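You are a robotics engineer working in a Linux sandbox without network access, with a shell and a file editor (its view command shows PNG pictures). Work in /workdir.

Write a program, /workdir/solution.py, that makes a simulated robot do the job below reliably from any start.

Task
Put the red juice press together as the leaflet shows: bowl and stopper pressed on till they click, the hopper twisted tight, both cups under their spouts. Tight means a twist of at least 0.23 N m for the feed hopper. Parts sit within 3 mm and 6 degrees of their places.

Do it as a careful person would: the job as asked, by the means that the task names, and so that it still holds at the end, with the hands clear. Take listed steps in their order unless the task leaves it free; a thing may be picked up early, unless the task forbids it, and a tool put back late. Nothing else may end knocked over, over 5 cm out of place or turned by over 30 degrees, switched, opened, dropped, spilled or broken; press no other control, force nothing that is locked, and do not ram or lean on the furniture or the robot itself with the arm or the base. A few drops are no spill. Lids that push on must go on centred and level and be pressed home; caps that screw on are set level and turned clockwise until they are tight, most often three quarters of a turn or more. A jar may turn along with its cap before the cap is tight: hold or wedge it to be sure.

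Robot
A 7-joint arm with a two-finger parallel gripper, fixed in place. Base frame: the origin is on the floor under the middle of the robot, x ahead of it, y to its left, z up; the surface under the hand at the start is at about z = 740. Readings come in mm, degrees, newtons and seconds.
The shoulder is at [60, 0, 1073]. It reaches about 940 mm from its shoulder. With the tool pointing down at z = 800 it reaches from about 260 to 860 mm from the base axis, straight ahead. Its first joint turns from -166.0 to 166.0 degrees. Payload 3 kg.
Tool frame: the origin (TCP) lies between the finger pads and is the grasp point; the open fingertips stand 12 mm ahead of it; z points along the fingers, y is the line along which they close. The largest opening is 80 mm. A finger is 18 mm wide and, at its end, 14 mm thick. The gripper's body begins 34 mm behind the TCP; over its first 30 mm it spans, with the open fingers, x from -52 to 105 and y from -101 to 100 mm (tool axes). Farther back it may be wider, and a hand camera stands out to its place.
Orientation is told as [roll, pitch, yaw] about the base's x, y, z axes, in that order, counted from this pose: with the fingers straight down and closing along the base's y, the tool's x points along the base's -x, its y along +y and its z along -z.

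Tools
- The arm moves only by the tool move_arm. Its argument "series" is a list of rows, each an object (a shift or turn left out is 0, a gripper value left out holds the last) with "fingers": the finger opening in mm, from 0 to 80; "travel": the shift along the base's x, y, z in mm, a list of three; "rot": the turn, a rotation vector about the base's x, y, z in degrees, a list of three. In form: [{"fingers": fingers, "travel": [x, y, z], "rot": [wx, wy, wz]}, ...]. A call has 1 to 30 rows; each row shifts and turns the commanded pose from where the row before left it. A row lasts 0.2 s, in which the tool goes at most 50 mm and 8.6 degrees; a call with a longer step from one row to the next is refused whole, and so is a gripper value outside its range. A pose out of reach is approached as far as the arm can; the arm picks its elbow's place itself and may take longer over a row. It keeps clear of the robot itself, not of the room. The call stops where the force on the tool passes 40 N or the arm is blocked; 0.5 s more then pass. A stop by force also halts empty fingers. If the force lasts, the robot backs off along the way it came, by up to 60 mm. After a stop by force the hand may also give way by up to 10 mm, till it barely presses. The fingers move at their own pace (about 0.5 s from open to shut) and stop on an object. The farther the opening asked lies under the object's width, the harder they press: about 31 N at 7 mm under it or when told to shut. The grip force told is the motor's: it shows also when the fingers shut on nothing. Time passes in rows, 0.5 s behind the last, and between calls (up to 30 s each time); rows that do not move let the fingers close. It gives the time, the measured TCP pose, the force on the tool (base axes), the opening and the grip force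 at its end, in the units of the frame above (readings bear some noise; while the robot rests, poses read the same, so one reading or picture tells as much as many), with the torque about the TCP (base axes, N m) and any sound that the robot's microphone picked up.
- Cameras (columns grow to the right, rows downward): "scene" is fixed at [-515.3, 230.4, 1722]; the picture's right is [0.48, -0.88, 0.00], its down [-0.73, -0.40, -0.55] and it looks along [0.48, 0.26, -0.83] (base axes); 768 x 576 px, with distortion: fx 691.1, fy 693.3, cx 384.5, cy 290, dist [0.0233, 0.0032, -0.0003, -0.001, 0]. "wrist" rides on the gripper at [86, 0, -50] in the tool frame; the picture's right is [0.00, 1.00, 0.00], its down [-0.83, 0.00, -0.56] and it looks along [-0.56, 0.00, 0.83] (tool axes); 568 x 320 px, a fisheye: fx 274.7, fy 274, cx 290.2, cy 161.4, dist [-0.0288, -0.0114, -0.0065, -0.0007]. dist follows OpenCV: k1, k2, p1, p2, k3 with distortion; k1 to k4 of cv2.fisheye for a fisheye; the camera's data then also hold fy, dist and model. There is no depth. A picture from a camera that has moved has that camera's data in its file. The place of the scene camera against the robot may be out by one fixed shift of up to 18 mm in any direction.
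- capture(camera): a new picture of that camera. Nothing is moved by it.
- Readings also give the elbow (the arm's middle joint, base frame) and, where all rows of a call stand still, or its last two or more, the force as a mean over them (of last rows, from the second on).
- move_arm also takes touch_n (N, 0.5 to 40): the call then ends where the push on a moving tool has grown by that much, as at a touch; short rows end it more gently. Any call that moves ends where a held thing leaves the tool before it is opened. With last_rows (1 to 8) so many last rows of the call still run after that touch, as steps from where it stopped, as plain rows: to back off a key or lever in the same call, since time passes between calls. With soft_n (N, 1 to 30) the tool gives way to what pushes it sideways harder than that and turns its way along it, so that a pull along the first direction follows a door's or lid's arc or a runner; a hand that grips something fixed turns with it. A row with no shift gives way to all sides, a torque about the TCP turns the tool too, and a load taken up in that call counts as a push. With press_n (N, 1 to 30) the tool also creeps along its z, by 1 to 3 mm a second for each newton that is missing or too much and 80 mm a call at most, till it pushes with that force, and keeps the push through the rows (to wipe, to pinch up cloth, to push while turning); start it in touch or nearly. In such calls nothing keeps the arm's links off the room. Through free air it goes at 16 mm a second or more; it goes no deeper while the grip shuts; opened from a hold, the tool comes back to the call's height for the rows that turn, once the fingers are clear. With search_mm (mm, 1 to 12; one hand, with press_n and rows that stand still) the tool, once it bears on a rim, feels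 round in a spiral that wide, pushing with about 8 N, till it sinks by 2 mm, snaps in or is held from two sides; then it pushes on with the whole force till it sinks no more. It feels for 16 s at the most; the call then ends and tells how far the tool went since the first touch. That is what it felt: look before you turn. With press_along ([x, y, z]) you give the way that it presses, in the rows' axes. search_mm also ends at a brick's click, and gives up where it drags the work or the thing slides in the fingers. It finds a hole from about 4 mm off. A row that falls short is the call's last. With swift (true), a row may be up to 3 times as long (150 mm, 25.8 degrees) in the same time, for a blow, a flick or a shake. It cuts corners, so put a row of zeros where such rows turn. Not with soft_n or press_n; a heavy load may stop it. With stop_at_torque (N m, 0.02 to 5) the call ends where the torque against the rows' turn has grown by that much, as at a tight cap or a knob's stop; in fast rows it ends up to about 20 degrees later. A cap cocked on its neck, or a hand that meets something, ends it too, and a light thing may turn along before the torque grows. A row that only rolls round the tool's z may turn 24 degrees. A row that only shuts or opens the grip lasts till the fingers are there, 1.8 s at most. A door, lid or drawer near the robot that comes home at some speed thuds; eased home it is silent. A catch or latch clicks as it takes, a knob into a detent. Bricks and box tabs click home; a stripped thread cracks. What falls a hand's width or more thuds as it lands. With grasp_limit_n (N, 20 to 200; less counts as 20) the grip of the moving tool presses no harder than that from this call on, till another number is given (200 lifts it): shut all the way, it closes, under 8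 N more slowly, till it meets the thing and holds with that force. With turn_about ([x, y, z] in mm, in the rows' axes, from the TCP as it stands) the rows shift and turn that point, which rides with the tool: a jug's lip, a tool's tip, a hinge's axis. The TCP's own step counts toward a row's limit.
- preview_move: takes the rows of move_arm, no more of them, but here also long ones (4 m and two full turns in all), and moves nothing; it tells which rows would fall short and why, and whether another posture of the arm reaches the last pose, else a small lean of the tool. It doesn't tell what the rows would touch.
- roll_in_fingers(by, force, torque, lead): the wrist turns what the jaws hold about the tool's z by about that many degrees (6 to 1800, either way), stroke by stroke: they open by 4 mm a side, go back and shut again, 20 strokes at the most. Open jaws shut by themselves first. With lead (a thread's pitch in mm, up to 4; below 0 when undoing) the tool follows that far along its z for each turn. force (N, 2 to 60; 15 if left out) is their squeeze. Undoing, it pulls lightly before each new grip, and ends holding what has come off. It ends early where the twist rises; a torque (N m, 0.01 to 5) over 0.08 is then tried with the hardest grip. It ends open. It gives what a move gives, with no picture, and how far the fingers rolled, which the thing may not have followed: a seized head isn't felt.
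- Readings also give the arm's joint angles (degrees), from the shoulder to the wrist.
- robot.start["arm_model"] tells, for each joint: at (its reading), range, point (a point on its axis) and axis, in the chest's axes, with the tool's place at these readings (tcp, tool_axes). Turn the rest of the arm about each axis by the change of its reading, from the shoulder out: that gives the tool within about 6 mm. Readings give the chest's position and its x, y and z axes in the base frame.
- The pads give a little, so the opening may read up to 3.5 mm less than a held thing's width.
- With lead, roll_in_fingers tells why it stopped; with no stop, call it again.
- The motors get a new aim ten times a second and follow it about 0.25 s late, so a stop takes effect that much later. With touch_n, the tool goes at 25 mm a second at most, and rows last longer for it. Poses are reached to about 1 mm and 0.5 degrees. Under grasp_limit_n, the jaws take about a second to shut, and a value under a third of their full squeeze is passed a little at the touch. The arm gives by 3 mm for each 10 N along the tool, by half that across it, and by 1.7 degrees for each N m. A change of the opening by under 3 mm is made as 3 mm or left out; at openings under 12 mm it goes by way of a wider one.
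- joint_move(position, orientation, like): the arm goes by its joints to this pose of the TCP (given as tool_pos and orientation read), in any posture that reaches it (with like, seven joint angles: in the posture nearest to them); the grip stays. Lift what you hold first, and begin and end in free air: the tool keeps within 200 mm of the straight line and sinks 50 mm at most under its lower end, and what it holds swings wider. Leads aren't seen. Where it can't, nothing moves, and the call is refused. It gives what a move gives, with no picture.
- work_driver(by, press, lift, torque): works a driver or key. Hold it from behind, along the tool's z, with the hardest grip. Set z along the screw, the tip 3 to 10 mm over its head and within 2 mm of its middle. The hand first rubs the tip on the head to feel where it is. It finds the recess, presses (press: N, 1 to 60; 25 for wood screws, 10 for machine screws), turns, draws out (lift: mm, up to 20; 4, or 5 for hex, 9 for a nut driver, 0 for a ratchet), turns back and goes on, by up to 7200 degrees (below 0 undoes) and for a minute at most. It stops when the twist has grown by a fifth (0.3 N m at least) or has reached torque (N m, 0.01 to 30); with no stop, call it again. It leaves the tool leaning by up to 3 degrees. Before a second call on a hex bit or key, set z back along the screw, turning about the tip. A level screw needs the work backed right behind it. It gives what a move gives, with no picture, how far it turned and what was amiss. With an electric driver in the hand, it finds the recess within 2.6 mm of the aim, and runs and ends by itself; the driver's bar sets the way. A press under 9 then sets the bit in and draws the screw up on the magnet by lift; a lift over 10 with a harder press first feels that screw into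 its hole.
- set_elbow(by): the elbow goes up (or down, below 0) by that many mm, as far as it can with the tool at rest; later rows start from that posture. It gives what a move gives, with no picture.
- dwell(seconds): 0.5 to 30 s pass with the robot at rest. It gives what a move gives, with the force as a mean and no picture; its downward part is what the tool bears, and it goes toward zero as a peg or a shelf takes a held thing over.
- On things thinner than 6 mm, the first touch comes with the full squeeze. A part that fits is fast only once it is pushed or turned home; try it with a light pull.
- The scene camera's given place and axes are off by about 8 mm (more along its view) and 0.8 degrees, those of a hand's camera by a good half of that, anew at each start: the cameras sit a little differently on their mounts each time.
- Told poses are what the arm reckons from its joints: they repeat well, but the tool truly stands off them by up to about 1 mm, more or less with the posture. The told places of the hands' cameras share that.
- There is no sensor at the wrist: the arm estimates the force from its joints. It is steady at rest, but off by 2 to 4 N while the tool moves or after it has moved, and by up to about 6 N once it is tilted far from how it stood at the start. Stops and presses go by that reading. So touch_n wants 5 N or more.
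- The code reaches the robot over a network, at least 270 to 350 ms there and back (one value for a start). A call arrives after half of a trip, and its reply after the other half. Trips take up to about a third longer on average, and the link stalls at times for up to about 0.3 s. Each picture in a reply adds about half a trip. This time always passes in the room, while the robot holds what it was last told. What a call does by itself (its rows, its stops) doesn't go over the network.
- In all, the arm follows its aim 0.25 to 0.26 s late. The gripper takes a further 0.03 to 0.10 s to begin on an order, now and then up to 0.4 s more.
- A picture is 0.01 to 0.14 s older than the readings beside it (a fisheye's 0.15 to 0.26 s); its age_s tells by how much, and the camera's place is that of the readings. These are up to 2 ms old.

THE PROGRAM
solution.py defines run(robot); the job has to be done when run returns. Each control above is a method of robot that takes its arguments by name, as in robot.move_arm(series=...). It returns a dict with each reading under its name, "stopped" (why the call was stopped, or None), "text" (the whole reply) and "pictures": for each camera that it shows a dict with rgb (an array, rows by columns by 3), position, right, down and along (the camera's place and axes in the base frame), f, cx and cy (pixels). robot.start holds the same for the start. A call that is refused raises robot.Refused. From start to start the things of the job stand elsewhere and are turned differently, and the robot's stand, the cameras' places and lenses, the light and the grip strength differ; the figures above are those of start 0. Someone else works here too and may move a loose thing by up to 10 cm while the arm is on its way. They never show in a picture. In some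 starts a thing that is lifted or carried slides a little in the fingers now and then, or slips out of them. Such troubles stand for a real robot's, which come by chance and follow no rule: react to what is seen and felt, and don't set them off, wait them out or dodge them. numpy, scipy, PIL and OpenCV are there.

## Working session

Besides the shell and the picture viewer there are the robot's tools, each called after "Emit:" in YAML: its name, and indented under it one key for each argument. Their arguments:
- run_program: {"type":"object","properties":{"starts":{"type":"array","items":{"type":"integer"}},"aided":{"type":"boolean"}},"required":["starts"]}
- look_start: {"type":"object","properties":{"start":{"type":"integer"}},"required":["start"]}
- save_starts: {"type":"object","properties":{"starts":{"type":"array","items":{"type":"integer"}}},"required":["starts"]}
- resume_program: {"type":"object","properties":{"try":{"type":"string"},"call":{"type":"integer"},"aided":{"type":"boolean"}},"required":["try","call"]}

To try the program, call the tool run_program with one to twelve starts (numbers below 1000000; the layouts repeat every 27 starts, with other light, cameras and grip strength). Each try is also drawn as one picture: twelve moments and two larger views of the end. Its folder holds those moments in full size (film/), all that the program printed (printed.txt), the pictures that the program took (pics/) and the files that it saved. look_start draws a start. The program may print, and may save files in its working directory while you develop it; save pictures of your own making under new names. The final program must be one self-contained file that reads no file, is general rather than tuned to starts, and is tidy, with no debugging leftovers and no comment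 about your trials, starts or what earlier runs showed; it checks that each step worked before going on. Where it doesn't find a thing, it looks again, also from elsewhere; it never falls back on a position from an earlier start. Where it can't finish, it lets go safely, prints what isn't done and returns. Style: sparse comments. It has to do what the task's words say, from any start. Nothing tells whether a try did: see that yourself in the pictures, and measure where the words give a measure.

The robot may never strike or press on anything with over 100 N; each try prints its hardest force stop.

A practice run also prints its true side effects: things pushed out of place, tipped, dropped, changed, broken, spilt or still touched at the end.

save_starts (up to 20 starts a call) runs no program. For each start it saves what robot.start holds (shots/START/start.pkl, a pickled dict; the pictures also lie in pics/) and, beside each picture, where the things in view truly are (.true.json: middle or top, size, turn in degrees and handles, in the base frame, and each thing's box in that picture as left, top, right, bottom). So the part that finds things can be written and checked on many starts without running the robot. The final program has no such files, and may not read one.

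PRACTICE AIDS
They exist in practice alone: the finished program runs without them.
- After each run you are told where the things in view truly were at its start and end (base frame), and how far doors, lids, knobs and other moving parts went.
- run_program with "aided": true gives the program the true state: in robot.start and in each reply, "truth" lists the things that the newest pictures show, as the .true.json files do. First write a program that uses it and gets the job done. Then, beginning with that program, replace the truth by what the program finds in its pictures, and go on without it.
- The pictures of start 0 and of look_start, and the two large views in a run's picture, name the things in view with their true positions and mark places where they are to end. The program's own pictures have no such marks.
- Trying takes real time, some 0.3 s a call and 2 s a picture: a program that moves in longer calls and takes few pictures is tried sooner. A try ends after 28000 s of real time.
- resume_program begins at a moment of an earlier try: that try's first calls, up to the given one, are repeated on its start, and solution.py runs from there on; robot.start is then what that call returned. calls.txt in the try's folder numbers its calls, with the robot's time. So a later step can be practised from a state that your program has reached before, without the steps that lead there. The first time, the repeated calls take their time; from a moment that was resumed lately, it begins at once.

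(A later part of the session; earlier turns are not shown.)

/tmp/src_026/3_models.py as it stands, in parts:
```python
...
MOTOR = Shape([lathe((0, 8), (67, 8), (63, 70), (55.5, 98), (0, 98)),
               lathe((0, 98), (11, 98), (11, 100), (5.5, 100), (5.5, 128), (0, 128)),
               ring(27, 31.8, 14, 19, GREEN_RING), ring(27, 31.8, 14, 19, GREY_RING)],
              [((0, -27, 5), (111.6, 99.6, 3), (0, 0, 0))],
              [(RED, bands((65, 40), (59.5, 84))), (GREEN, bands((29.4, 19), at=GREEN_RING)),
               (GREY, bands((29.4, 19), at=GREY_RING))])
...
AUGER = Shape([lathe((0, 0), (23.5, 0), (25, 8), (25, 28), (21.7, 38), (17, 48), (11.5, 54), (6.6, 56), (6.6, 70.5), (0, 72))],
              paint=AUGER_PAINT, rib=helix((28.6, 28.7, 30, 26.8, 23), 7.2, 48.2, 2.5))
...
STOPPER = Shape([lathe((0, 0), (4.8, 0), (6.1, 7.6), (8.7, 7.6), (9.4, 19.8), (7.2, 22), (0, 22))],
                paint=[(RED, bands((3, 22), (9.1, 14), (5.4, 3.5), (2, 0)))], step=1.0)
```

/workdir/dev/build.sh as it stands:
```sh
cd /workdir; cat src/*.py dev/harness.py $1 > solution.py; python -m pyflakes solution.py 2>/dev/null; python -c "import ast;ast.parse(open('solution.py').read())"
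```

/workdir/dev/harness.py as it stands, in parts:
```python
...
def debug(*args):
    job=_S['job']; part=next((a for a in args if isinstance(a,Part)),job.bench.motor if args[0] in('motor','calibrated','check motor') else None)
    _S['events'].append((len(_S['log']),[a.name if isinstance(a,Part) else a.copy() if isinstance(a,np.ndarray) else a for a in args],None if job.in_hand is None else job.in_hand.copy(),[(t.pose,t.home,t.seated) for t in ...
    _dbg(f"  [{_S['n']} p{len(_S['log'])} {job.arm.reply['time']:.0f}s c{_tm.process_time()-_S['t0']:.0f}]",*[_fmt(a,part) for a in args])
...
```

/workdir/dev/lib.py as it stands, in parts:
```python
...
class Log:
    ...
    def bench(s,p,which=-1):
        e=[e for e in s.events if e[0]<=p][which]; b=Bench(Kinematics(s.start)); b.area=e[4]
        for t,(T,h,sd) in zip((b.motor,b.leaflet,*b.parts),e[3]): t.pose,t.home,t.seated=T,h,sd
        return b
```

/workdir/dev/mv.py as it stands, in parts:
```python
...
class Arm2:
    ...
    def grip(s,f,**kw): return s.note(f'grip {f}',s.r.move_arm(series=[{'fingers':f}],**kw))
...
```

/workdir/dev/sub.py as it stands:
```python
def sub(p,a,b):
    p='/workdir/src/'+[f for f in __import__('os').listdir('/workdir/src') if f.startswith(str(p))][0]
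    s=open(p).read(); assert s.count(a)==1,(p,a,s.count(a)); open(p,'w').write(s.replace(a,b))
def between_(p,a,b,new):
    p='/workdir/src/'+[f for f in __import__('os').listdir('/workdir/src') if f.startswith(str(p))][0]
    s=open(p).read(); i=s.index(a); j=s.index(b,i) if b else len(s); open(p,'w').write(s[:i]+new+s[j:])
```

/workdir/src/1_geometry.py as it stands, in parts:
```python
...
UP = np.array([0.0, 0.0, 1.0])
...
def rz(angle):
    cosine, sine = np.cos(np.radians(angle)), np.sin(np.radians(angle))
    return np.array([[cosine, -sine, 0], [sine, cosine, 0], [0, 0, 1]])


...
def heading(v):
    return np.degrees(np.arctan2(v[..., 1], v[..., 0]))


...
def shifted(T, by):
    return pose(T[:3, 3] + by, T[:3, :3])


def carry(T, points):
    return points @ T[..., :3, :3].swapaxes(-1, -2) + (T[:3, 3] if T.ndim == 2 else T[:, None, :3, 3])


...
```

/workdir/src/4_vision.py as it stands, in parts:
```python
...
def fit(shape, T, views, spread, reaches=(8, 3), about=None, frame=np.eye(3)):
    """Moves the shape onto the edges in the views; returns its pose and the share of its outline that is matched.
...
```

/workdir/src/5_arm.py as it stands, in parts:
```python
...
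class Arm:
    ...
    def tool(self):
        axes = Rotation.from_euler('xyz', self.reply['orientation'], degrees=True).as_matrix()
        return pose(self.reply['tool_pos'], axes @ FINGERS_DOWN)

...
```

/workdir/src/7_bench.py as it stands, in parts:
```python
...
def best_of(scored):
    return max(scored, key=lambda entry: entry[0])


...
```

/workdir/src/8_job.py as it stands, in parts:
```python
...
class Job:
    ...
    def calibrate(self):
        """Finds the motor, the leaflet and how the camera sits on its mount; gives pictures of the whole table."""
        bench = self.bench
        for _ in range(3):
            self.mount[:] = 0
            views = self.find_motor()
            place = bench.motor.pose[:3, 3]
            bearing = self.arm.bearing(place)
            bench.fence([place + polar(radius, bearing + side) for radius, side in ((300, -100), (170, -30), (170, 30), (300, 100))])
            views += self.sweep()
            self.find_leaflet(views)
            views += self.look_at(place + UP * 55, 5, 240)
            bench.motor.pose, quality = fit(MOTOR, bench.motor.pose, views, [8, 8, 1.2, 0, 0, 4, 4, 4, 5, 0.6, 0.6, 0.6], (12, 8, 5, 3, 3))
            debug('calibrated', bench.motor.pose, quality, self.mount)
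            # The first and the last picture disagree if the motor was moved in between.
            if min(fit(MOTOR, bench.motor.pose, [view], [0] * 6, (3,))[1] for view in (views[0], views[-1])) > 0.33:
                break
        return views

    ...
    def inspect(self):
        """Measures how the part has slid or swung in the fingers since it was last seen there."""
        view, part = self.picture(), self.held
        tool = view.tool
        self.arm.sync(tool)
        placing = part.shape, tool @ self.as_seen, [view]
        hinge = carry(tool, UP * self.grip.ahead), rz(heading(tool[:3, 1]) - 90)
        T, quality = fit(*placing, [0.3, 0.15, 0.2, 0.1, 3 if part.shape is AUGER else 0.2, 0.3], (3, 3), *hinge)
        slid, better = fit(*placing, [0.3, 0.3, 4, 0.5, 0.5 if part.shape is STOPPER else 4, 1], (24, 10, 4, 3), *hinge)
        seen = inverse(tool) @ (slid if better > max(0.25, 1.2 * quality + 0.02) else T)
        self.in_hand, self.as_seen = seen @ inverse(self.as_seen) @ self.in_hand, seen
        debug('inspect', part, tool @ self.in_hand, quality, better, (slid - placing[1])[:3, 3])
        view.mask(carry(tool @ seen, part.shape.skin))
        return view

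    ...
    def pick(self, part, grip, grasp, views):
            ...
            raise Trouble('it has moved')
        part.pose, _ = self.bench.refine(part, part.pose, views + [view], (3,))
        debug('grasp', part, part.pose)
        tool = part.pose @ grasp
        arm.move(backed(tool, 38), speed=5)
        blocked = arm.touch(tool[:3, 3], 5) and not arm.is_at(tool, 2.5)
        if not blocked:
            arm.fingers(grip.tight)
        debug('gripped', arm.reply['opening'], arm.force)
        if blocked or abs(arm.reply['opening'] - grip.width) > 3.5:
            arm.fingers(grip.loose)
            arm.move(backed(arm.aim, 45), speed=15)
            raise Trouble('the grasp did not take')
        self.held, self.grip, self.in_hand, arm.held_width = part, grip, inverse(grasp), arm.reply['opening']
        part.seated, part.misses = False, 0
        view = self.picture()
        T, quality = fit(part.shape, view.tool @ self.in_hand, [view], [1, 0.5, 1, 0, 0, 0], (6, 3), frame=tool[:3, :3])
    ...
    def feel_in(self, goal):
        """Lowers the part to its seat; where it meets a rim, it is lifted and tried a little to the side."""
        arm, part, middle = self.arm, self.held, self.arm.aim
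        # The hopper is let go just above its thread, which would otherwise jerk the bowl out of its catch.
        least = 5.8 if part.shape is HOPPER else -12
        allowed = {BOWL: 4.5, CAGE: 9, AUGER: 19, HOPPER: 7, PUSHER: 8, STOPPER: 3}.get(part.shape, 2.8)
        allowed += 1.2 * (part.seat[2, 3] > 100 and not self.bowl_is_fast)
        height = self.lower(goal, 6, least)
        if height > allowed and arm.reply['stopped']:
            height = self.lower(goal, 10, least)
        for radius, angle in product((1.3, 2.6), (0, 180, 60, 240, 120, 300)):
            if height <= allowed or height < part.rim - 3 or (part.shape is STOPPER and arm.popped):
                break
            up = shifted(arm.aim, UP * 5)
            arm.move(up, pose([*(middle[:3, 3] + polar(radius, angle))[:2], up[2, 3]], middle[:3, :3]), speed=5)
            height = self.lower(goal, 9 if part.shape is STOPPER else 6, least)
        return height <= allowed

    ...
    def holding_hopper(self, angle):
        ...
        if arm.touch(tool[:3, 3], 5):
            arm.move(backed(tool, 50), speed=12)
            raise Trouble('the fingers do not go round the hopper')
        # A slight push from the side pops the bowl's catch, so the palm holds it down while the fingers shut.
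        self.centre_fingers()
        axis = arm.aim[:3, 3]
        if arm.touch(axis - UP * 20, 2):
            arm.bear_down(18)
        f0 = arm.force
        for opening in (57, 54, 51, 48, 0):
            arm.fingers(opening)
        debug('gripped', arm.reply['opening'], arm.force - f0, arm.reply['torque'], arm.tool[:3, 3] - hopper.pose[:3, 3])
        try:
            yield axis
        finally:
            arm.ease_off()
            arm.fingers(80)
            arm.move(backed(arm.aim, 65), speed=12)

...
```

```bash
cd /workdir; cat src/1_geometry.py src/3_models.py src/4_vision.py
```

```text
"""Assembles the slow juice press in the leaflet's order. Units: mm, degrees, newtons."""
from collections import Counter
from contextlib import contextmanager
from copy import copy
from functools import cached_property, lru_cache
from itertools import islice, product

import cv2
import numpy as np
from scipy.spatial import ConvexHull
from scipy.spatial.transform import Rotation

TABLE, BOARD = 740.0, 748.0
UP = np.array([0.0, 0.0, 1.0])
FINGERS_DOWN = np.diag([-1.0, 1.0, -1.0])

# The hand in tool axes, as boxes from corner to corner; a finger is measured from its pad.
CAMERA = np.array([[0, -0.8268, -0.5625, 86.2], [1, 0, 0, 0], [0, -0.5625, 0.8268, -49.3], [0, 0, 0, 1]])
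FINGER = np.array([((-9, 0, -8), (9, 14, 12)), ((-10, 9, -20), (10, 20, -7)), ((-10.5, 10, -34), (10.5, 25, -20))], float)
PALM = np.array([((-21, -102, -45), (21, 102, -34)), ((-30, -104, -105), (30, 104, -45)), ((-52, -17, -105), (-30, 17, -45)),
                 ((72, -15, -105), (108, 15, -48)), ((30, -8, -110), (72, 8, -72)), ((-55, -88, -180), (55, 55, -105))], float)
# The forearm as balls, so far back from the wrist and so far out along its hinge.
FOREARM, FOREARM_RADIUS = np.array([(0, 0), (0, 45), (0, 85), (70, 80), (140, 55), (210, 15), (290, 0)], float), 55


class Trouble(Exception):
    """A step did not work and has to be begun anew."""


# ---------------------------------------------------------------- geometry

def unit(v):
    return v / (np.linalg.norm(v, axis=-1, keepdims=True) + 1e-12)


def wrap(angle, middle=0.0):
    return (angle - middle + 180) % 360 - 180 + middle


def turn(vector):
    return Rotation.from_rotvec(np.array(vector, float), degrees=True).as_matrix()


def turn_of(matrix):
    return Rotation.from_matrix(matrix).as_rotvec(degrees=True)


def rz(angle):
    cosine, sine = np.cos(np.radians(angle)), np.sin(np.radians(angle))
    return np.array([[cosine, -sine, 0], [sine, cosine, 0], [0, 0, 1]])


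def polar(radius, angle, z=0.0):
    return np.array([radius * np.cos(np.radians(angle)), radius * np.sin(np.radians(angle)), z])


def heading(v):
    return np.degrees(np.arctan2(v[..., 1], v[..., 0]))


def between(a, b):
    return np.degrees(np.arccos(np.clip((unit(a) * unit(b)).sum(-1), -1, 1)))


def swing(a, b):
    """The shortest turn that takes direction a to direction b."""
    return unit(np.cross(a, b)) * np.asarray(between(a, b))[..., None]


def pose(place=(0, 0, 0), axes=np.eye(3)):
    T = np.eye(4)
    T[:3, :3], T[:3, 3] = axes, place
    return T


def shifted(T, by):
    return pose(T[:3, 3] + by, T[:3, :3])


def carry(T, points):
    return points @ T[..., :3, :3].swapaxes(-1, -2) + (T[:3, 3] if T.ndim == 2 else T[:, None, :3, 3])


def backed(T, by):
    """The tool pose drawn back along its fingers."""
    return T @ pose((0, 0, -by))


def turned(T, angle, about):
    """The pose turned round the upright through a point."""
    return pose(about, rz(angle)) @ pose(-about) @ T


def apart(a, b):
    return np.linalg.norm(a - b, axis=-1)


def tool_axes(yaw, lean=0.0):
    """Fingers down, tipped by lean towards the heading yaw; the camera trails behind."""
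    return rz(yaw) @ turn([0, -lean, 0]) @ FINGERS_DOWN


def yaw_and_swing(axes):
    tip = swing(-UP, axes[..., 2])
    return heading(-np.einsum('...ji,...j->...i', turn(tip), axes[..., 0])), tip


inverse = np.linalg.inv

# Colours are log red/green, log blue/green and log brightness.
RED, GREEN, LIME = (0.9, -0.1, -0.82), (-0.42, -0.62, -0.65), (-0.36, -0.3, -0.33)
BROWN, DARK_BROWN, SMOKE = (0.24, -0.16, -1.0), (0.18, -0.12, -1.25), (-0.08, 0.01, -0.4)
WHITE, PALE, SHADED, GREY, BLACK = (-0.01, 0, -0.05), (0, -0.02, -0.3), (0.01, -0.04, -0.62), (-0.01, 0.01, -0.92), (-0.02, 0.03, -1.3)
GREEN_RING, GREY_RING, SOCKET = (-68, -82), (68, -82), polar(80, -130)[:2]
CUP = lathe((0, 0), (25.7, 0), (28.9, 72), (25.5, 72), (22.7, 3.2), (0, 3.2))
BOWL_WALL = lathe((11.5, 0), (56, 0), (56, 81.7), (52.3, 81.7), (52.3, 4.2), (11.5, 4.2))

MOTOR = Shape([lathe((0, 8), (67, 8), (63, 70), (55.5, 98), (0, 98)),
               lathe((0, 98), (11, 98), (11, 100), (5.5, 100), (5.5, 128), (0, 128)),
               ring(27, 31.8, 14, 19, GREEN_RING), ring(27, 31.8, 14, 19, GREY_RING)],
              [((0, -27, 5), (111.6, 99.6, 3), (0, 0, 0))],
              [(RED, bands((65, 40), (59.5, 84))), (GREEN, bands((29.4, 19), at=GREEN_RING)),
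               (GREY, bands((29.4, 19), at=GREY_RING))])
LEAFLET = Shape(boxes=[((0, -14, 133), (210, 1, 151), (-28, 0, 0))], step=8,
                paint=[(WHITE, np.array([(x, 0.53 * z - 87, z) for x in (-204, 204) for z in range(15, 260, 20)], float))])
JUICE_CUP = Shape([CUP], paint=[(LIME, bands((26.5, 18), (27.7, 52)))], clear=True)
PULP_CUP = Shape([CUP], paint=[(GREY, bands((26.5, 18), (27.7, 52), (24.7, 52), (12, 0)))])
PLAIN_BOWL = Shape([BOWL_WALL], paint=[(SMOKE, bands((55.5, 45), (55.5, 70)))], clear=True)
BOWL = Shape([BOWL_WALL, ring(6.5, 9.2, 16, 25, SOCKET)],
             [spoke(74.5, -130, 9.2, (19, 10.2, 6.5)), spoke(74.3, -50, 10, (18.5, 10.5, 6.2))],
             [(SMOKE, bands((55.5, 45))),
              (GREEN, np.vstack([bands((7.5, 25), at=SOCKET), [polar(r, -130, z) for r in (62, 67, 89) for z in (3, 16)]]))],
             clear=True)
CAGE = Shape([ring(46.5, 51.1, 57.7, 68), ring(46.5, 51.1, 0, 6.4)], paint=[(WHITE, bands((48.6, 68), (48.6, 6), (48.6, 0), (51, 63)))])
STRAINER = Shape([lathe((13, 0), (32.5, 0), (43.5, 64.5), (45.2, 64.5), (45.2, 74), (38.5, 74), (38.5, 64), (30.5, 7.5), (13, 7.5))],
                 paint=[(BROWN, bands((42, 74), (45.2, 69), (22, 7), (22, 0))), (PALE, bands((35.8, 20), (39.9, 45)))])
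AUGER_PAINT = [(DARK_BROWN, bands((27.5, 22), (23.5, 38), (16, 50.5), (14, 0))), (SHADED, bands((6.6, 64), (2, 71.5)))]
PLAIN_AUGER = Shape([lathe((0, 0), (23, 0), (28.5, 10), (29, 28), (21.5, 47), (12, 55), (6.6, 56), (6.6, 71), (0, 72))], paint=AUGER_PAINT)
AUGER = Shape([lathe((0, 0), (23.5, 0), (25, 8), (25, 28), (21.7, 38), (17, 48), (11.5, 54), (6.6, 56), (6.6, 70.5), (0, 72))],
              paint=AUGER_PAINT, rib=helix((28.6, 28.7, 30, 26.8, 23), 7.2, 48.2, 2.5))
HOPPER = Shape([lathe((60, 0), (60, 14), (24.5, 13.6), (25, 67.5), (28.5, 74), (24.5, 74), (20.5, 66), (20.5, 9), (56, 9), (56, 0))],
               paint=[(BLACK, bands((50, 14), (35, 14), (24.2, 40), (20, 50), (40, 9)))])
PUSHER = Shape([lathe((0, 0), (18, 0), (19.5, 2.5), (19.5, 58.2), (29.5, 58.2), (29.5, 61), (13.6, 61), (14, 76.8), (11, 80), (0, 80))],
               paint=[(PALE, bands((22, 61), (7, 80))), (SHADED, bands((19.5, 15), (19.5, 40)))])
STOPPER = Shape([lathe((0, 0), (4.8, 0), (6.1, 7.6), (8.7, 7.6), (9.4, 19.8), (7.2, 22), (0, 22))],
                paint=[(RED, bands((3, 22), (9.1, 14), (5.4, 3.5), (2, 0)))], step=1.0)


# ---------------------------------------------------------------- vision

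class View:
    """A wrist picture. The mount holds the camera's true offset, as a shift and a turn in its own axes."""

    def __init__(self, picture, mount, tool, opening):
        self.lens, self.mount, self.opening = picture, mount, opening
        told = pose(picture['position'], np.array([picture['right'], picture['down'], picture['along']]).T)
        told = 0.6 * told + 0.4 * tool @ CAMERA
        u, _, v = np.linalg.svd(told[:3, :3].T)
        self.told_axes, self.told_place = u @ v, told[:3, 3]
        self.tool = pose(self.told_place, self.told_axes.T) @ inverse(CAMERA)
        smooth = cv2.GaussianBlur(picture['rgb'].astype(np.float32), (0, 0), 0.7)
        self.gx, self.gy = (cv2.Scharr(np.log(smooth + 25), -1, *order) / 32 for order in ((1, 0), (0, 1)))
        red, green, blue = cv2.split(np.log(smooth + 12))
        light = (red + green + blue) / 3
        self.colour = cv2.merge([red - green - 0.13, blue - green + 0.16, light - np.percentile(light[40:240, 60:500], 85)])
        self.mask_fingers()

    def mask_fingers(self):
        height, width = self.colour.shape[:2]
        self.free, self.maps = np.zeros((height, width), np.uint8), {}
        cv2.circle(self.free, (width // 2, height // 2), int(0.48 * width), 1, -1)
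        self.free[[0, 1, -2, -1]] = 0
        for side, box in product((-1, 1), FINGER):
            self.mask(carry(self.tool, finger_skin(box, self.opening, side, 50)))

    def mask(self, points):
        hull = cv2.convexHull(np.int32(np.round(self.project(points))))
        cv2.fillConvexPoly(self.free, hull, 0)
        cv2.polylines(self.free, [hull], True, 0, 3)
        self.maps = {}

    @property
    def place(self):
        return self.told_place + self.mount[:3] @ self.told_axes

    @property
    def axes(self):
        return cv2.Rodrigues(np.radians(self.mount[3:]))[0].T @ self.told_axes

    def pixel(self, q):
        lens, k = self.lens, self.lens['dist']
        r = np.hypot(q[..., 0], q[..., 1]) + 1e-9
        t = np.minimum(np.arctan2(r, q[..., 2]), 1.4)
        scale = t * np.polyval([k[3], k[2], k[1], k[0], 1], t * t) / r
        return q[..., :2] * scale[..., None] * [lens['f'], lens['fy']] + [lens['cx'], lens['cy']]

    def project(self, points):
        return self.pixel((points - self.place) @ self.axes.T)

    def slopes(self, points):
        """Camera coordinates, pixels, and how the pixels change with the camera coordinates."""
        q = (points - self.place) @ self.axes.T
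        uv = self.pixel(q)
        return q, uv, np.stack([self.pixel(q + 0.1 * e) - uv for e in np.eye(3)], -1) * 10

    @staticmethod
    def sample(image, uv):
        uv = uv.astype(np.float32).reshape(-1, uv.shape[-2], 2)
        return cv2.remap(image, uv[..., 0], uv[..., 1], cv2.INTER_LINEAR)

    def edge_maps(self, slack):
        """Edge strength over its surroundings, in per cent, for eight directions and spread by slack pixels."""
        if slack not in self.maps:
            layers = []
            for angle in np.arange(8) * np.pi / 8:
                across, along = (np.sqrt(((self.gx * np.cos(a) + self.gy * np.sin(a)) ** 2).mean(2)) for a in (angle, angle + np.pi / 2))
                strength = np.float32(np.maximum(across - along, 0) ** 2)
                strength = cv2.dilate(strength / (strength + 0.018 ** 2), np.ones((2 * slack - 1,) * 2))
                layers.append(cv2.GaussianBlur(strength, (0, 0), 0.6 * slack) - 0.7 * cv2.blur(strength, (27, 27)))
            self.maps[slack] = np.int8(np.rint(100 * np.float32(layers) * self.free))
        return self.maps[slack]


def likeness(seen, colours):
    tolerance = [0.06, 0.06, 0.4] + 0.3 * np.hypot(colours[:, :1], colours[:, 1:2])
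    miss = (seen - np.float32(colours)) / np.float32(tolerance)
    return np.exp(-0.5 * np.einsum('...i,...i->...', miss, miss))


def scan(shape, T, shifts, views, slack, most=5):
    """How well the shape matches, in edges and colour, at the pose T moved by each of the shifts."""
    sums, middle = np.zeros((4, len(shifts))), carry(T, shape.middle)
    for view in nearest_views(views, middle, most):
        points, tangents, spots, colours = shape.template(carry(inverse(T), view.place), 1 + (slack > 2))
        q, uv, D = view.slopes(carry(T, np.vstack([points, spots, shape.middle])))
        slide = np.float32(shifts @ view.axes.T)
        moved = np.float32(uv - uv[-1])[:-1] + (slide @ np.float32(D - D[-1])[:-1].reshape(-1, 3).T).reshape(len(shifts), -1, 2)
        moved = np.int32(moved + np.float32(view.pixel(q[-1] + slide) + 0.5)[:, None])
        height, width = view.free.shape
        cell = np.clip(moved[..., 1], 0, height - 1) * width + np.clip(moved[..., 0], 0, width - 1)
        n, free, weight = len(points), view.free.take(cell), 300 / np.linalg.norm(q[-1])
        along = np.einsum('nij,nj->ni', D[:n], tangents @ T[:3, :3].T @ view.axes.T)
        layer = np.int32(np.rint(heading(along) / 22.5 + 4)) % 8
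        sums[0] += weight / 100 * view.edge_maps(slack).take(cell[:, :n] + layer * height * width).mean(1)
        sums[1] += weight * free[:, :n].mean(1)
        if len(spots):
            sums[2] += weight * (likeness(view.colour.reshape(-1, 3).take(cell[:, n:], 0), colours) * free[:, n:]).mean(1)
            sums[3] += weight * free[:, n:].mean(1)
    return np.maximum(sums[0], 0) / (sums[1] + 0.3) * (0.1 + sums[2] / (sums[3] + 0.3))


def nearest_views(views, point, most):
    costs = []
    for view in views:
        q = view.axes @ (point - view.place)
        off = np.abs(view.pixel(q) - [view.lens['cx'], view.lens['cy']]) / [290, 185]
        costs.append(np.linalg.norm(q) * (1 + off.max() ** 4) if off.max() < 1 else np.inf)
    return [views[i] for i in np.argsort(costs)[:most] if np.isfinite(costs[i])]


def best_match(shape, poses, shifts, views, slack):
    scores = np.array([scan(shape, T, shifts, views, slack) for T in poses])
    which, where = np.unravel_index(scores.argmax(), scores.shape)
    return scores[which, where], shifted(poses[which], shifts[where])


def match(shape, T, views):
    return scan(shape, T, np.zeros((1, 3)), views, 2)[0]


def grid(reach, step):
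    ticks = np.arange(-int(reach / step), int(reach / step) + 1) * step
    return np.stack(np.meshgrid(ticks, ticks, [0.0]), -1).reshape(-1, 3)


def edge_profiles(view, shape, T, about, frame, reach):
    """Edge candidates across each outline point, and how the point moves with the pose and the mount."""
    points, tangents = shape.outline(carry(inverse(T), view.place))
    points = carry(T, points)
    q, uv, D = view.slopes(points)
    normal = unit(np.einsum('nij,nj->ni', D, tangents @ T[:3, :3].T @ view.axes.T)[:, ::-1] * [1, -1])
    seen = view.sample(view.free, uv)[0] > 0
    if seen.sum() < 8:
        return None
    points, q, uv, D, normal = (a[seen] for a in (points, q, uv, D, normal))
    g = np.einsum('ni,nij->nj', normal, D)
    G = g @ view.axes
    J = np.c_[G @ frame, np.radians(np.cross(points - about, G)) @ frame, -g, np.radians(np.cross(g, q))]
    offsets = np.arange(-reach - 0.5, reach + 0.6, 0.5)
    line = uv[:, None] + normal[:, None] * offsets[:, None]
    gx, gy, nx, ny = view.sample(view.gx, line), view.sample(view.gy, line), normal[:, :1, None], normal[:, 1:, None]
    across, along = np.sqrt(((gx * nx + gy * ny) ** 2).mean(-1)), np.sqrt(((gx * ny - gy * nx) ** 2).mean(-1))
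    a, b, c = across[:, :-2], across[:, 1:-1], across[:, 2:]
    strength = np.where((b >= a) & (b > c), np.maximum(b - along[:, 1:-1], 0), 0) ** 2
    where = offsets[1:-1] + np.clip(0.25 * (a - c) / (a - 2 * b + c - 1e-9), -0.25, 0.25)
    strength = strength / (strength + 0.018 ** 2)
    best = np.argsort(-strength, axis=1)[:, :reach + 1]
    return J, np.take_along_axis(where, best, 1), np.take_along_axis(strength, best, 1)


def fit(shape, T, views, spread, reaches=(8, 3), about=None, frame=np.eye(3)):
    """Moves the shape onto the edges in the views; returns its pose and the share of its outline that is matched.

    The spread says how far it may shift and turn in the frame's axes; six more numbers free the camera mount.
    """
    spread, random, total, quality = np.array(spread, float) + 1e-4, np.random.default_rng(1), np.zeros(len(spread)), 0.0
    about = carry(T, shape.middle) if about is None else about
    for reach in reaches:
        found = [p for p in (edge_profiles(view, shape, T, about, frame, reach) for view in views) if p]
        if not found:
            return T, 0.0
        J, where, strength = (np.vstack(part) for part in zip(*found))
        J, x = J[:, :len(spread)], np.zeros(len(spread))
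        if reach > 3:
            some, offsets = slice(None, None, len(J) // 500 + 1), np.arange(-reach - 1, reach + 1.1, 0.5)
            sigma = np.minimum(spread, 0.6 * reach / (np.sqrt((J ** 2).mean(0)) + 1e-6))
            samples = random.normal(size=(1200, len(x))) * sigma
            for width in np.geomspace(reach / 4 + 0.5, 0.8, 6):
                table = (strength[some, None] * np.exp(-0.5 * ((where[some, None] - offsets[:, None]) / width) ** 2)).max(2)
                cell = np.clip(np.rint((samples @ J[some].T - offsets[0]) * 2), 0, len(offsets) - 1).astype(int)
                score = table[np.arange(len(table)), cell].mean(1) - 0.002 * (((total + samples) / spread) ** 2).sum(1)
                elite = samples[np.argsort(-score)[:30]]
                x = elite[0]
                samples = elite[random.integers(12, size=1200)] + random.normal(size=(1200, 30)) @ (elite - elite.mean(0)) / 8
                samples[0] = x
        for width in (1.2, 1.2, 1, 1, 1, 0.9, 0.9, 0.8, 0.8, 0.8):
            weights = strength * np.exp(-0.5 * ((where - (J @ x)[:, None]) / width) ** 2)
            best = np.arange(len(J)), weights.argmax(1)
            w, prior = weights[best], 4 / spread ** 2
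            x = np.linalg.solve(J.T @ (J * w[:, None]) + np.diag(prior), J.T @ (w * where[best]) - prior * total)
        spin, quality = turn(frame @ x[3:6]), w.mean()
        T = pose(about + frame @ x[:3] + spin @ (T[:3, 3] - about), spin @ T[:3, :3])
        about, total = about + frame @ x[:3], total + x
        if len(x) > 6:
            views[0].mount += x[6:]
    return T, quality


def fit_turn(shape, T, views):
    """Fits just the turn round the shape's own axis, as little of its outline shows that."""
    return fit(shape, T, views, [0, 0, 0, 0, 0, 8], (16, 4), frame=T[:3, :3])


def colour_cast(motor, views):
    """How far the camera tints the motor's grey top."""
    top = carry(motor, bands((30, 98), (45, 98)))
    seen = np.vstack([view.sample(view.colour, view.project(top))[0] for view in nearest_views(views, top[0], 8)])
    return np.clip(np.median(seen, 0) - [0.01, -0.015, 0], -0.15, 0.15) * [1, 1, 0]


def red_spots(picture, height):
    """Where the larger red patches of a scene picture lie at that height, the largest first."""
    rgb = cv2.GaussianBlur(picture['rgb'].astype(np.float32), (0, 0), 1.5) + 8
    red = np.uint8((rgb[..., 0] > 2.3 * rgb[..., 1]) & (rgb[..., 0] > 45))
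    _, _, stats, middles = cv2.connectedComponentsWithStats(red)
    K = np.array([[picture['f'], 0, picture['cx']], [0, picture['fy'], picture['cy']], [0, 0, 1]])
    spots = []
    for i in 1 + np.argsort(-stats[1:, cv2.CC_STAT_AREA]):
        if stats[i, cv2.CC_STAT_AREA] > 100:
            x, y = cv2.undistortPoints(middles[i].reshape(1, 1, 2), K, np.array(picture['dist'])).ravel()
            ray = np.array([x, y, 1]) @ [picture['right'], picture['down'], picture['along']]
            spots.append(picture['position'] + ray * (height - picture['position'][2]) / ray[2])
    return spots
```

```bash
cd /workdir; python - <<'E'
exec(open('/workdir/dev/sub.py').read())
sub(8,"STOPPER: 3}","STOPPER: 4}")
sub(8,"""        placing = part.shape, tool @ self.as_seen, [view]
        hinge = carry(tool, UP * self.grip.ahead), rz(heading(tool[:3, 1]) - 90)
        T, quality = fit(*placing, [0.3, 0.15, 0.2, 0.1, 3 if part.shape is AUGER else 0.2, 0.3], (3, 3), *hinge)
        slid, better = fit(*placing, [0.3, 0.3, 4, 0.5, 0.5 if part.shape is STOPPER else 4, 1], (24, 10, 4, 3), *hinge)
""","""        expected, hinge = tool @ self.as_seen, (carry(tool, UP * self.grip.ahead), rz(heading(tool[:3, 1]) - 90))
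        T, quality = fit(part.shape, expected, [view], [0.3, 0.15, 0.2, 0.1, 3 if part.shape is AUGER else 0.2, 0.3], (3, 3), *hinge)
        swings = 0.5 if part.shape is STOPPER else 4
        better, slid = best_of(fit(part.shape, shifted(expected, -UP * drop), [view], [play, 0.3, 4, 0.5, swings, 1], (24, 10, 4, 3), *hinge)[::-1]
                               for drop, play in ((0, 0.3), (12, 3)))
""")
sub(8,"(slid - placing[1])[:3, 3]","(slid - expected)[:3, 3]")
sub(8,"""        f0 = arm.force
""","")
sub(8,"arm.force - f0","arm.force")
sub(8,"bench.motor.pose, quality = fit(MOTOR, bench.motor.pose, views, [8, 8, 1.2","bench.motor.pose, _ = fit(MOTOR, bench.motor.pose, views, [8, 8, 1.2")
sub(8,"debug('calibrated', bench.motor.pose, quality, self.mount)","debug('calibrated', bench.motor.pose, self.mount)")
E
cat dev/t39.py; sed -n 292,304p src/8_job.py; sh dev/build.sh; cat src/2_shapes.py
```

```text
exec(open('/workdir/dev/lib.py').read())
for run,p,name,shape,h,ahead in (('064_start143',21,'juice cup',JUICE_CUP,49,0),('062_start120',21,'juice cup',JUICE_CUP,49,0),('063_start130',21,'juice cup',JUICE_CUP,49,0),('064_start134',75,'auger',AUGER,66,4),('064_start133',66,'auger',AUGER,66,4),('063_start131',21,'juice cup',JUICE_CUP,49,0)):
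    L=Log(run); v=L.view(p); tool=v.tool
    e=[e for e in L.events if e[1][0]=='as seen' and e[0]<p][-1]; seen=inverse(L.view(e[0]).tool)@e[1][2]
    t=L.truth(p)[name]; hinge=carry(tool,UP*ahead),rz(heading(tool[:3,1])-90); out=[]
    for drop,tilt in [(0,0),(12,0),(12,-10),(12,10)]:
        T0=shifted(pose(hinge[0],turn(tilt*tool[:3,1]))@pose(-hinge[0])@tool@seen,-UP*drop)
        T,q=fit(shape,T0,[v],[0.3 if not drop else 3,0.3,4,0.5,4,1],(24,10,4,3),*hinge)
        out.append(f"{q:.2f} {(carry(T,shape.middle)-t['centre']).round()} {between(T[:3,2],UP):.0f}")
    print(run,t['tilt'],*out,sep=' | ')
        part.seated, part.misses = False, 0
        view = self.picture()
        T, quality = fit(part.shape, view.tool @ self.in_hand, [view], [1, 0.5, 1, 0, 0, 0], (6, 3), frame=tool[:3, :3])
        self.as_seen = inverse(view.tool) @ T
        if part.shape is HOPPER:
            self.twists, self.squint = 0, np.clip(carry(self.as_seen, UP * grip.height)[1], -0.5, 0.5)
        debug('as seen', part, T, quality, (self.as_seen - self.in_hand)[:3, 3])
        if arm.move(shifted(arm.aim, UP * 25), speed=8):
            raise Trouble('it is caught')
        if arm.reply['opening'] > arm.held_width + 0.6:
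            self.lower(part.pose)
            self.let_go()
            raise Trouble('it slides in the fingers')


# ---------------------------------------------------------------- shapes

class Shape:
    """A body of lathes (outline in r and z, axis place) and boxes (middle, half size, turn), with a rib's crest."""

    def __init__(self, lathes=(), boxes=(), paint=(), rib=None, clear=False, step=2.5):
        self.lathes = [(np.array(outline, float), np.array([*at, 0.0])) for outline, at in lathes]
        self.boxes = [(np.array(middle, float), np.array(half, float), turn(by)) for middle, half, by in boxes]
        self.clear, self.step, self.fields, self.cones, self.known = clear, step, [], [], {}
        edges, skin = [], []
        for outline, at in self.lathes:
            inside = np.zeros((760, 400), np.uint8)
            cv2.fillPoly(inside, [np.int32((np.where(outline[:, :1] > 0, outline, outline - [5, 0]) + [0, 30]) * 32)], 1, shift=3)
            self.fields.append((cv2.distanceTransform(1 - inside, cv2.DIST_L2, 5) - cv2.distanceTransform(inside, cv2.DIST_L2, 5)) / 4)
            for before, here, after in zip(np.roll(outline, 1, 0), outline, np.roll(outline, -1, 0)):
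                if here[0] > 0 and between(here - before, after - here) > 28:
                    points = circle(*here, step)
                    edges.append(np.c_[at + points, unit(np.cross(UP, points))])
                if after[1] > here[1] + 1 and min(here[0], after[0]) > 0:
                    self.cones.append((*here, *after, at))
                skin += [at + circle(r, z, 7) for r, z in np.linspace(here, after, 2 + int(np.hypot(*(after - here)) / 9))[1:]]
        for middle, half, R in self.boxes:
            for axis in range(3):
                for signs in ((1, 1), (1, -1), (-1, 1), (-1, -1)):
                    along = np.arange(1.5 - half[axis], half[axis] - 1, step)
                    points = np.roll(np.c_[along, np.tile(signs * np.roll(half, -axis)[1:], (len(along), 1))], axis, 1)
                    edges.append(np.c_[middle + points @ R.T, np.tile(R[:, axis], (len(along), 1))])
            skin.append(middle + box_skin(-half, half, max(8, step)) @ R.T)
        if rib is not None:
            edges.append(np.c_[rib, unit(np.gradient(rib, axis=0))])
            skin.append(rib[::3])
        self.is_round = not self.boxes and rib is None
        self.edges, self.skin = np.vstack(edges), np.vstack(skin)
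        self.spots = np.vstack([np.c_[points, np.tile(colour, (len(points), 1))] for colour, points in paint])
        self.middle = np.array([0, 0, (self.skin[:, 2].min() + self.skin[:, 2].max()) / 2])
        self.size = np.linalg.norm(self.skin - self.middle, axis=1).max()
        foot = np.hypot(*self.skin[self.skin[:, 2] < self.skin[:, 2].min() + 0.1, :2].T).max()
        self.least_tilt = 0.65 * np.degrees(np.arcsin((BOARD - TABLE) / (2 * foot)))
        self.safe_tilt = 0.48 * np.degrees(np.arctan2(foot, self.middle[2]))

    def distance(self, points, opaque=False):
        """Signed distance to the surface."""
        nearest = np.full(points.shape[:-1], 1e3)
        for (_, at), field in list(zip(self.lathes, self.fields))[int(opaque and self.clear):]:
            r, z = np.hypot(points[..., 0] - at[0], points[..., 1] - at[1]) * 4, (points[..., 2] + 30) * 4
            column, row = np.minimum(r, 399), np.clip(z, 0, 759)
            value = field[(row + 0.5).astype(int), (column + 0.5).astype(int)] + np.hypot(r - column, z - row) / 5
            nearest = np.minimum(nearest, value)
        for middle, half, R in self.boxes:
            out = np.abs((points - middle) @ R) - half
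            nearest = np.minimum(nearest, np.linalg.norm(np.maximum(out, 0), axis=-1) + np.minimum(out.max(-1), 0))
        return nearest

    def hides(self, points, eye):
        steps = np.r_[0.8:12:1.2, 12:min(2 * self.size, 140):2.5]
        return (self.distance(points[:, None] + unit(eye - points)[:, None] * steps[:, None], True) < -0.45).any(1)

    def outline(self, eye, every=1):
        """Points and tangents of the edges and silhouettes that are seen from eye."""
        edges = [self.edges]
        for r0, z0, r1, z1, at in self.cones:
            e = eye - at
            cosine = (r0 + (r1 - r0) * (e[2] - z0) / (z1 - z0)) / (np.hypot(e[0], e[1]) + 1e-9)
            if abs(cosine) < 1:
                count = int(np.hypot(r1 - r0, z1 - z0) / self.step) + 1
                for angle in heading(e) + np.degrees(np.arccos(cosine)) * np.array([-1, 1]):
                    low, high = polar(r0, angle, z0), polar(r1, angle, z1)
                    points = at + low + (np.arange(count)[:, None] + 0.5) / count * (high - low)
                    edges.append(np.c_[points, np.tile(unit(high - low), (count, 1))])
        edges = np.vstack(edges)[::every]
        edges = edges[~self.hides(edges[:, :3], eye)]
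        return edges[:, :3], edges[:, 3:]

    def template(self, eye, thinning):
        """A thinned outline and the coloured spots in sight, kept for like viewpoints."""
        side = heading(eye) if self.is_round else 0.0
        key = (round(between(eye - self.middle, UP) / 6), round(np.log(np.linalg.norm(eye - self.middle)) * 4),
               0 if self.is_round else round(heading(eye) / 10))
            seen_from = eye @ rz(side)
            spots = self.spots[~self.hides(self.spots[:, :3], seen_from)]
            self.known[key] = *self.outline(seen_from, max(2, len(self.edges) // 200)), spots[:, :3], spots[:, 3:]
        points, tangents, spots, colours = (a[::thinning] for a in self.known[key])
        R = rz(side).T
        return points @ R, tangents @ R, spots @ R, colours

    def resting(self, tilt, towards, yaw=0.0):
        """The pose with its middle over the origin and its lowest point at zero height."""
        R = turn(polar(tilt, towards + 90)) @ rz(yaw)
        return pose(-(R @ self.middle) * [1, 1, 0] - UP * (self.skin @ R[2]).min(), R)


def circle(radius, z, step):
    angles = np.linspace(0, 2 * np.pi, int(max(12, 2 * np.pi * radius / step)), endpoint=False)
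    return np.c_[radius * np.cos(angles), radius * np.sin(angles), z + 0 * angles]


def box_skin(low, high, step):
    ticks = [np.linspace(a, b, 2 + int((b - a) / step)) for a, b in zip(low, high)]
    points = np.stack(np.meshgrid(*ticks), -1).reshape(-1, 3)
    return points[((points == low) | (points == high)).any(1)]


def lathe(*outline, at=(0, 0)):
    return outline, at


def ring(inner, outer, low, high, at=(0, 0)):
    return lathe((outer, low), (outer, high), (inner, high), (inner, low), at=at)


def bands(*rings, at=(0, 0)):
    return np.vstack([circle(r, z, max(r / 2, 1)) for r, z in rings]) + [*at, 0]


def helix(radii, low, high, turns):
    share = np.linspace(0, 1, 170)
    return polar(np.interp(share, np.linspace(0, 1, len(radii)), radii), 360 * turns * share, low + (high - low) * share).T


def spoke(radius, angle, z, half):
    return polar(radius, angle, z), half, (0, 0, angle)


def finger_skin(box, opening, side, step):
    return (box_skin(*box, step) + [0, opening / 2, 0]) * [1, side, 1]


@lru_cache
def hand_skin(opening, step=5):
    fingers = [finger_skin(box, opening, side, step) for box in FINGER for side in (-1, 1)]
    return np.float32(np.vstack(fingers + [box_skin(*box, 3 * step) for box in PALM]))
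```

```bash
cd /workdir; cat > dev/final.sh <<'E'
cd /workdir; cat src/*.py | grep -vE '^\s*debug\(' > solution.py; python -m pyflakes solution.py; python -c "import ast;ast.parse(open('solution.py').read())"; grep -n debug solution.py; wc solution.py
E
sh dev/final.sh; cp solution.py dev/final_v1.py; sh dev/build.sh; free -m; du -sh runs; df -h /workdir | tail -1
```

```text
 1675 10326 86772 solution.py
               total        used        free      shared  buff/cache   available
Mem:            3984         363        3178          13         677        3620
Swap:              0           0           0
4.6G	runs
/dev/vda        252G  6.2G   75G   8% /
python3.13: No module named pyflakes
```

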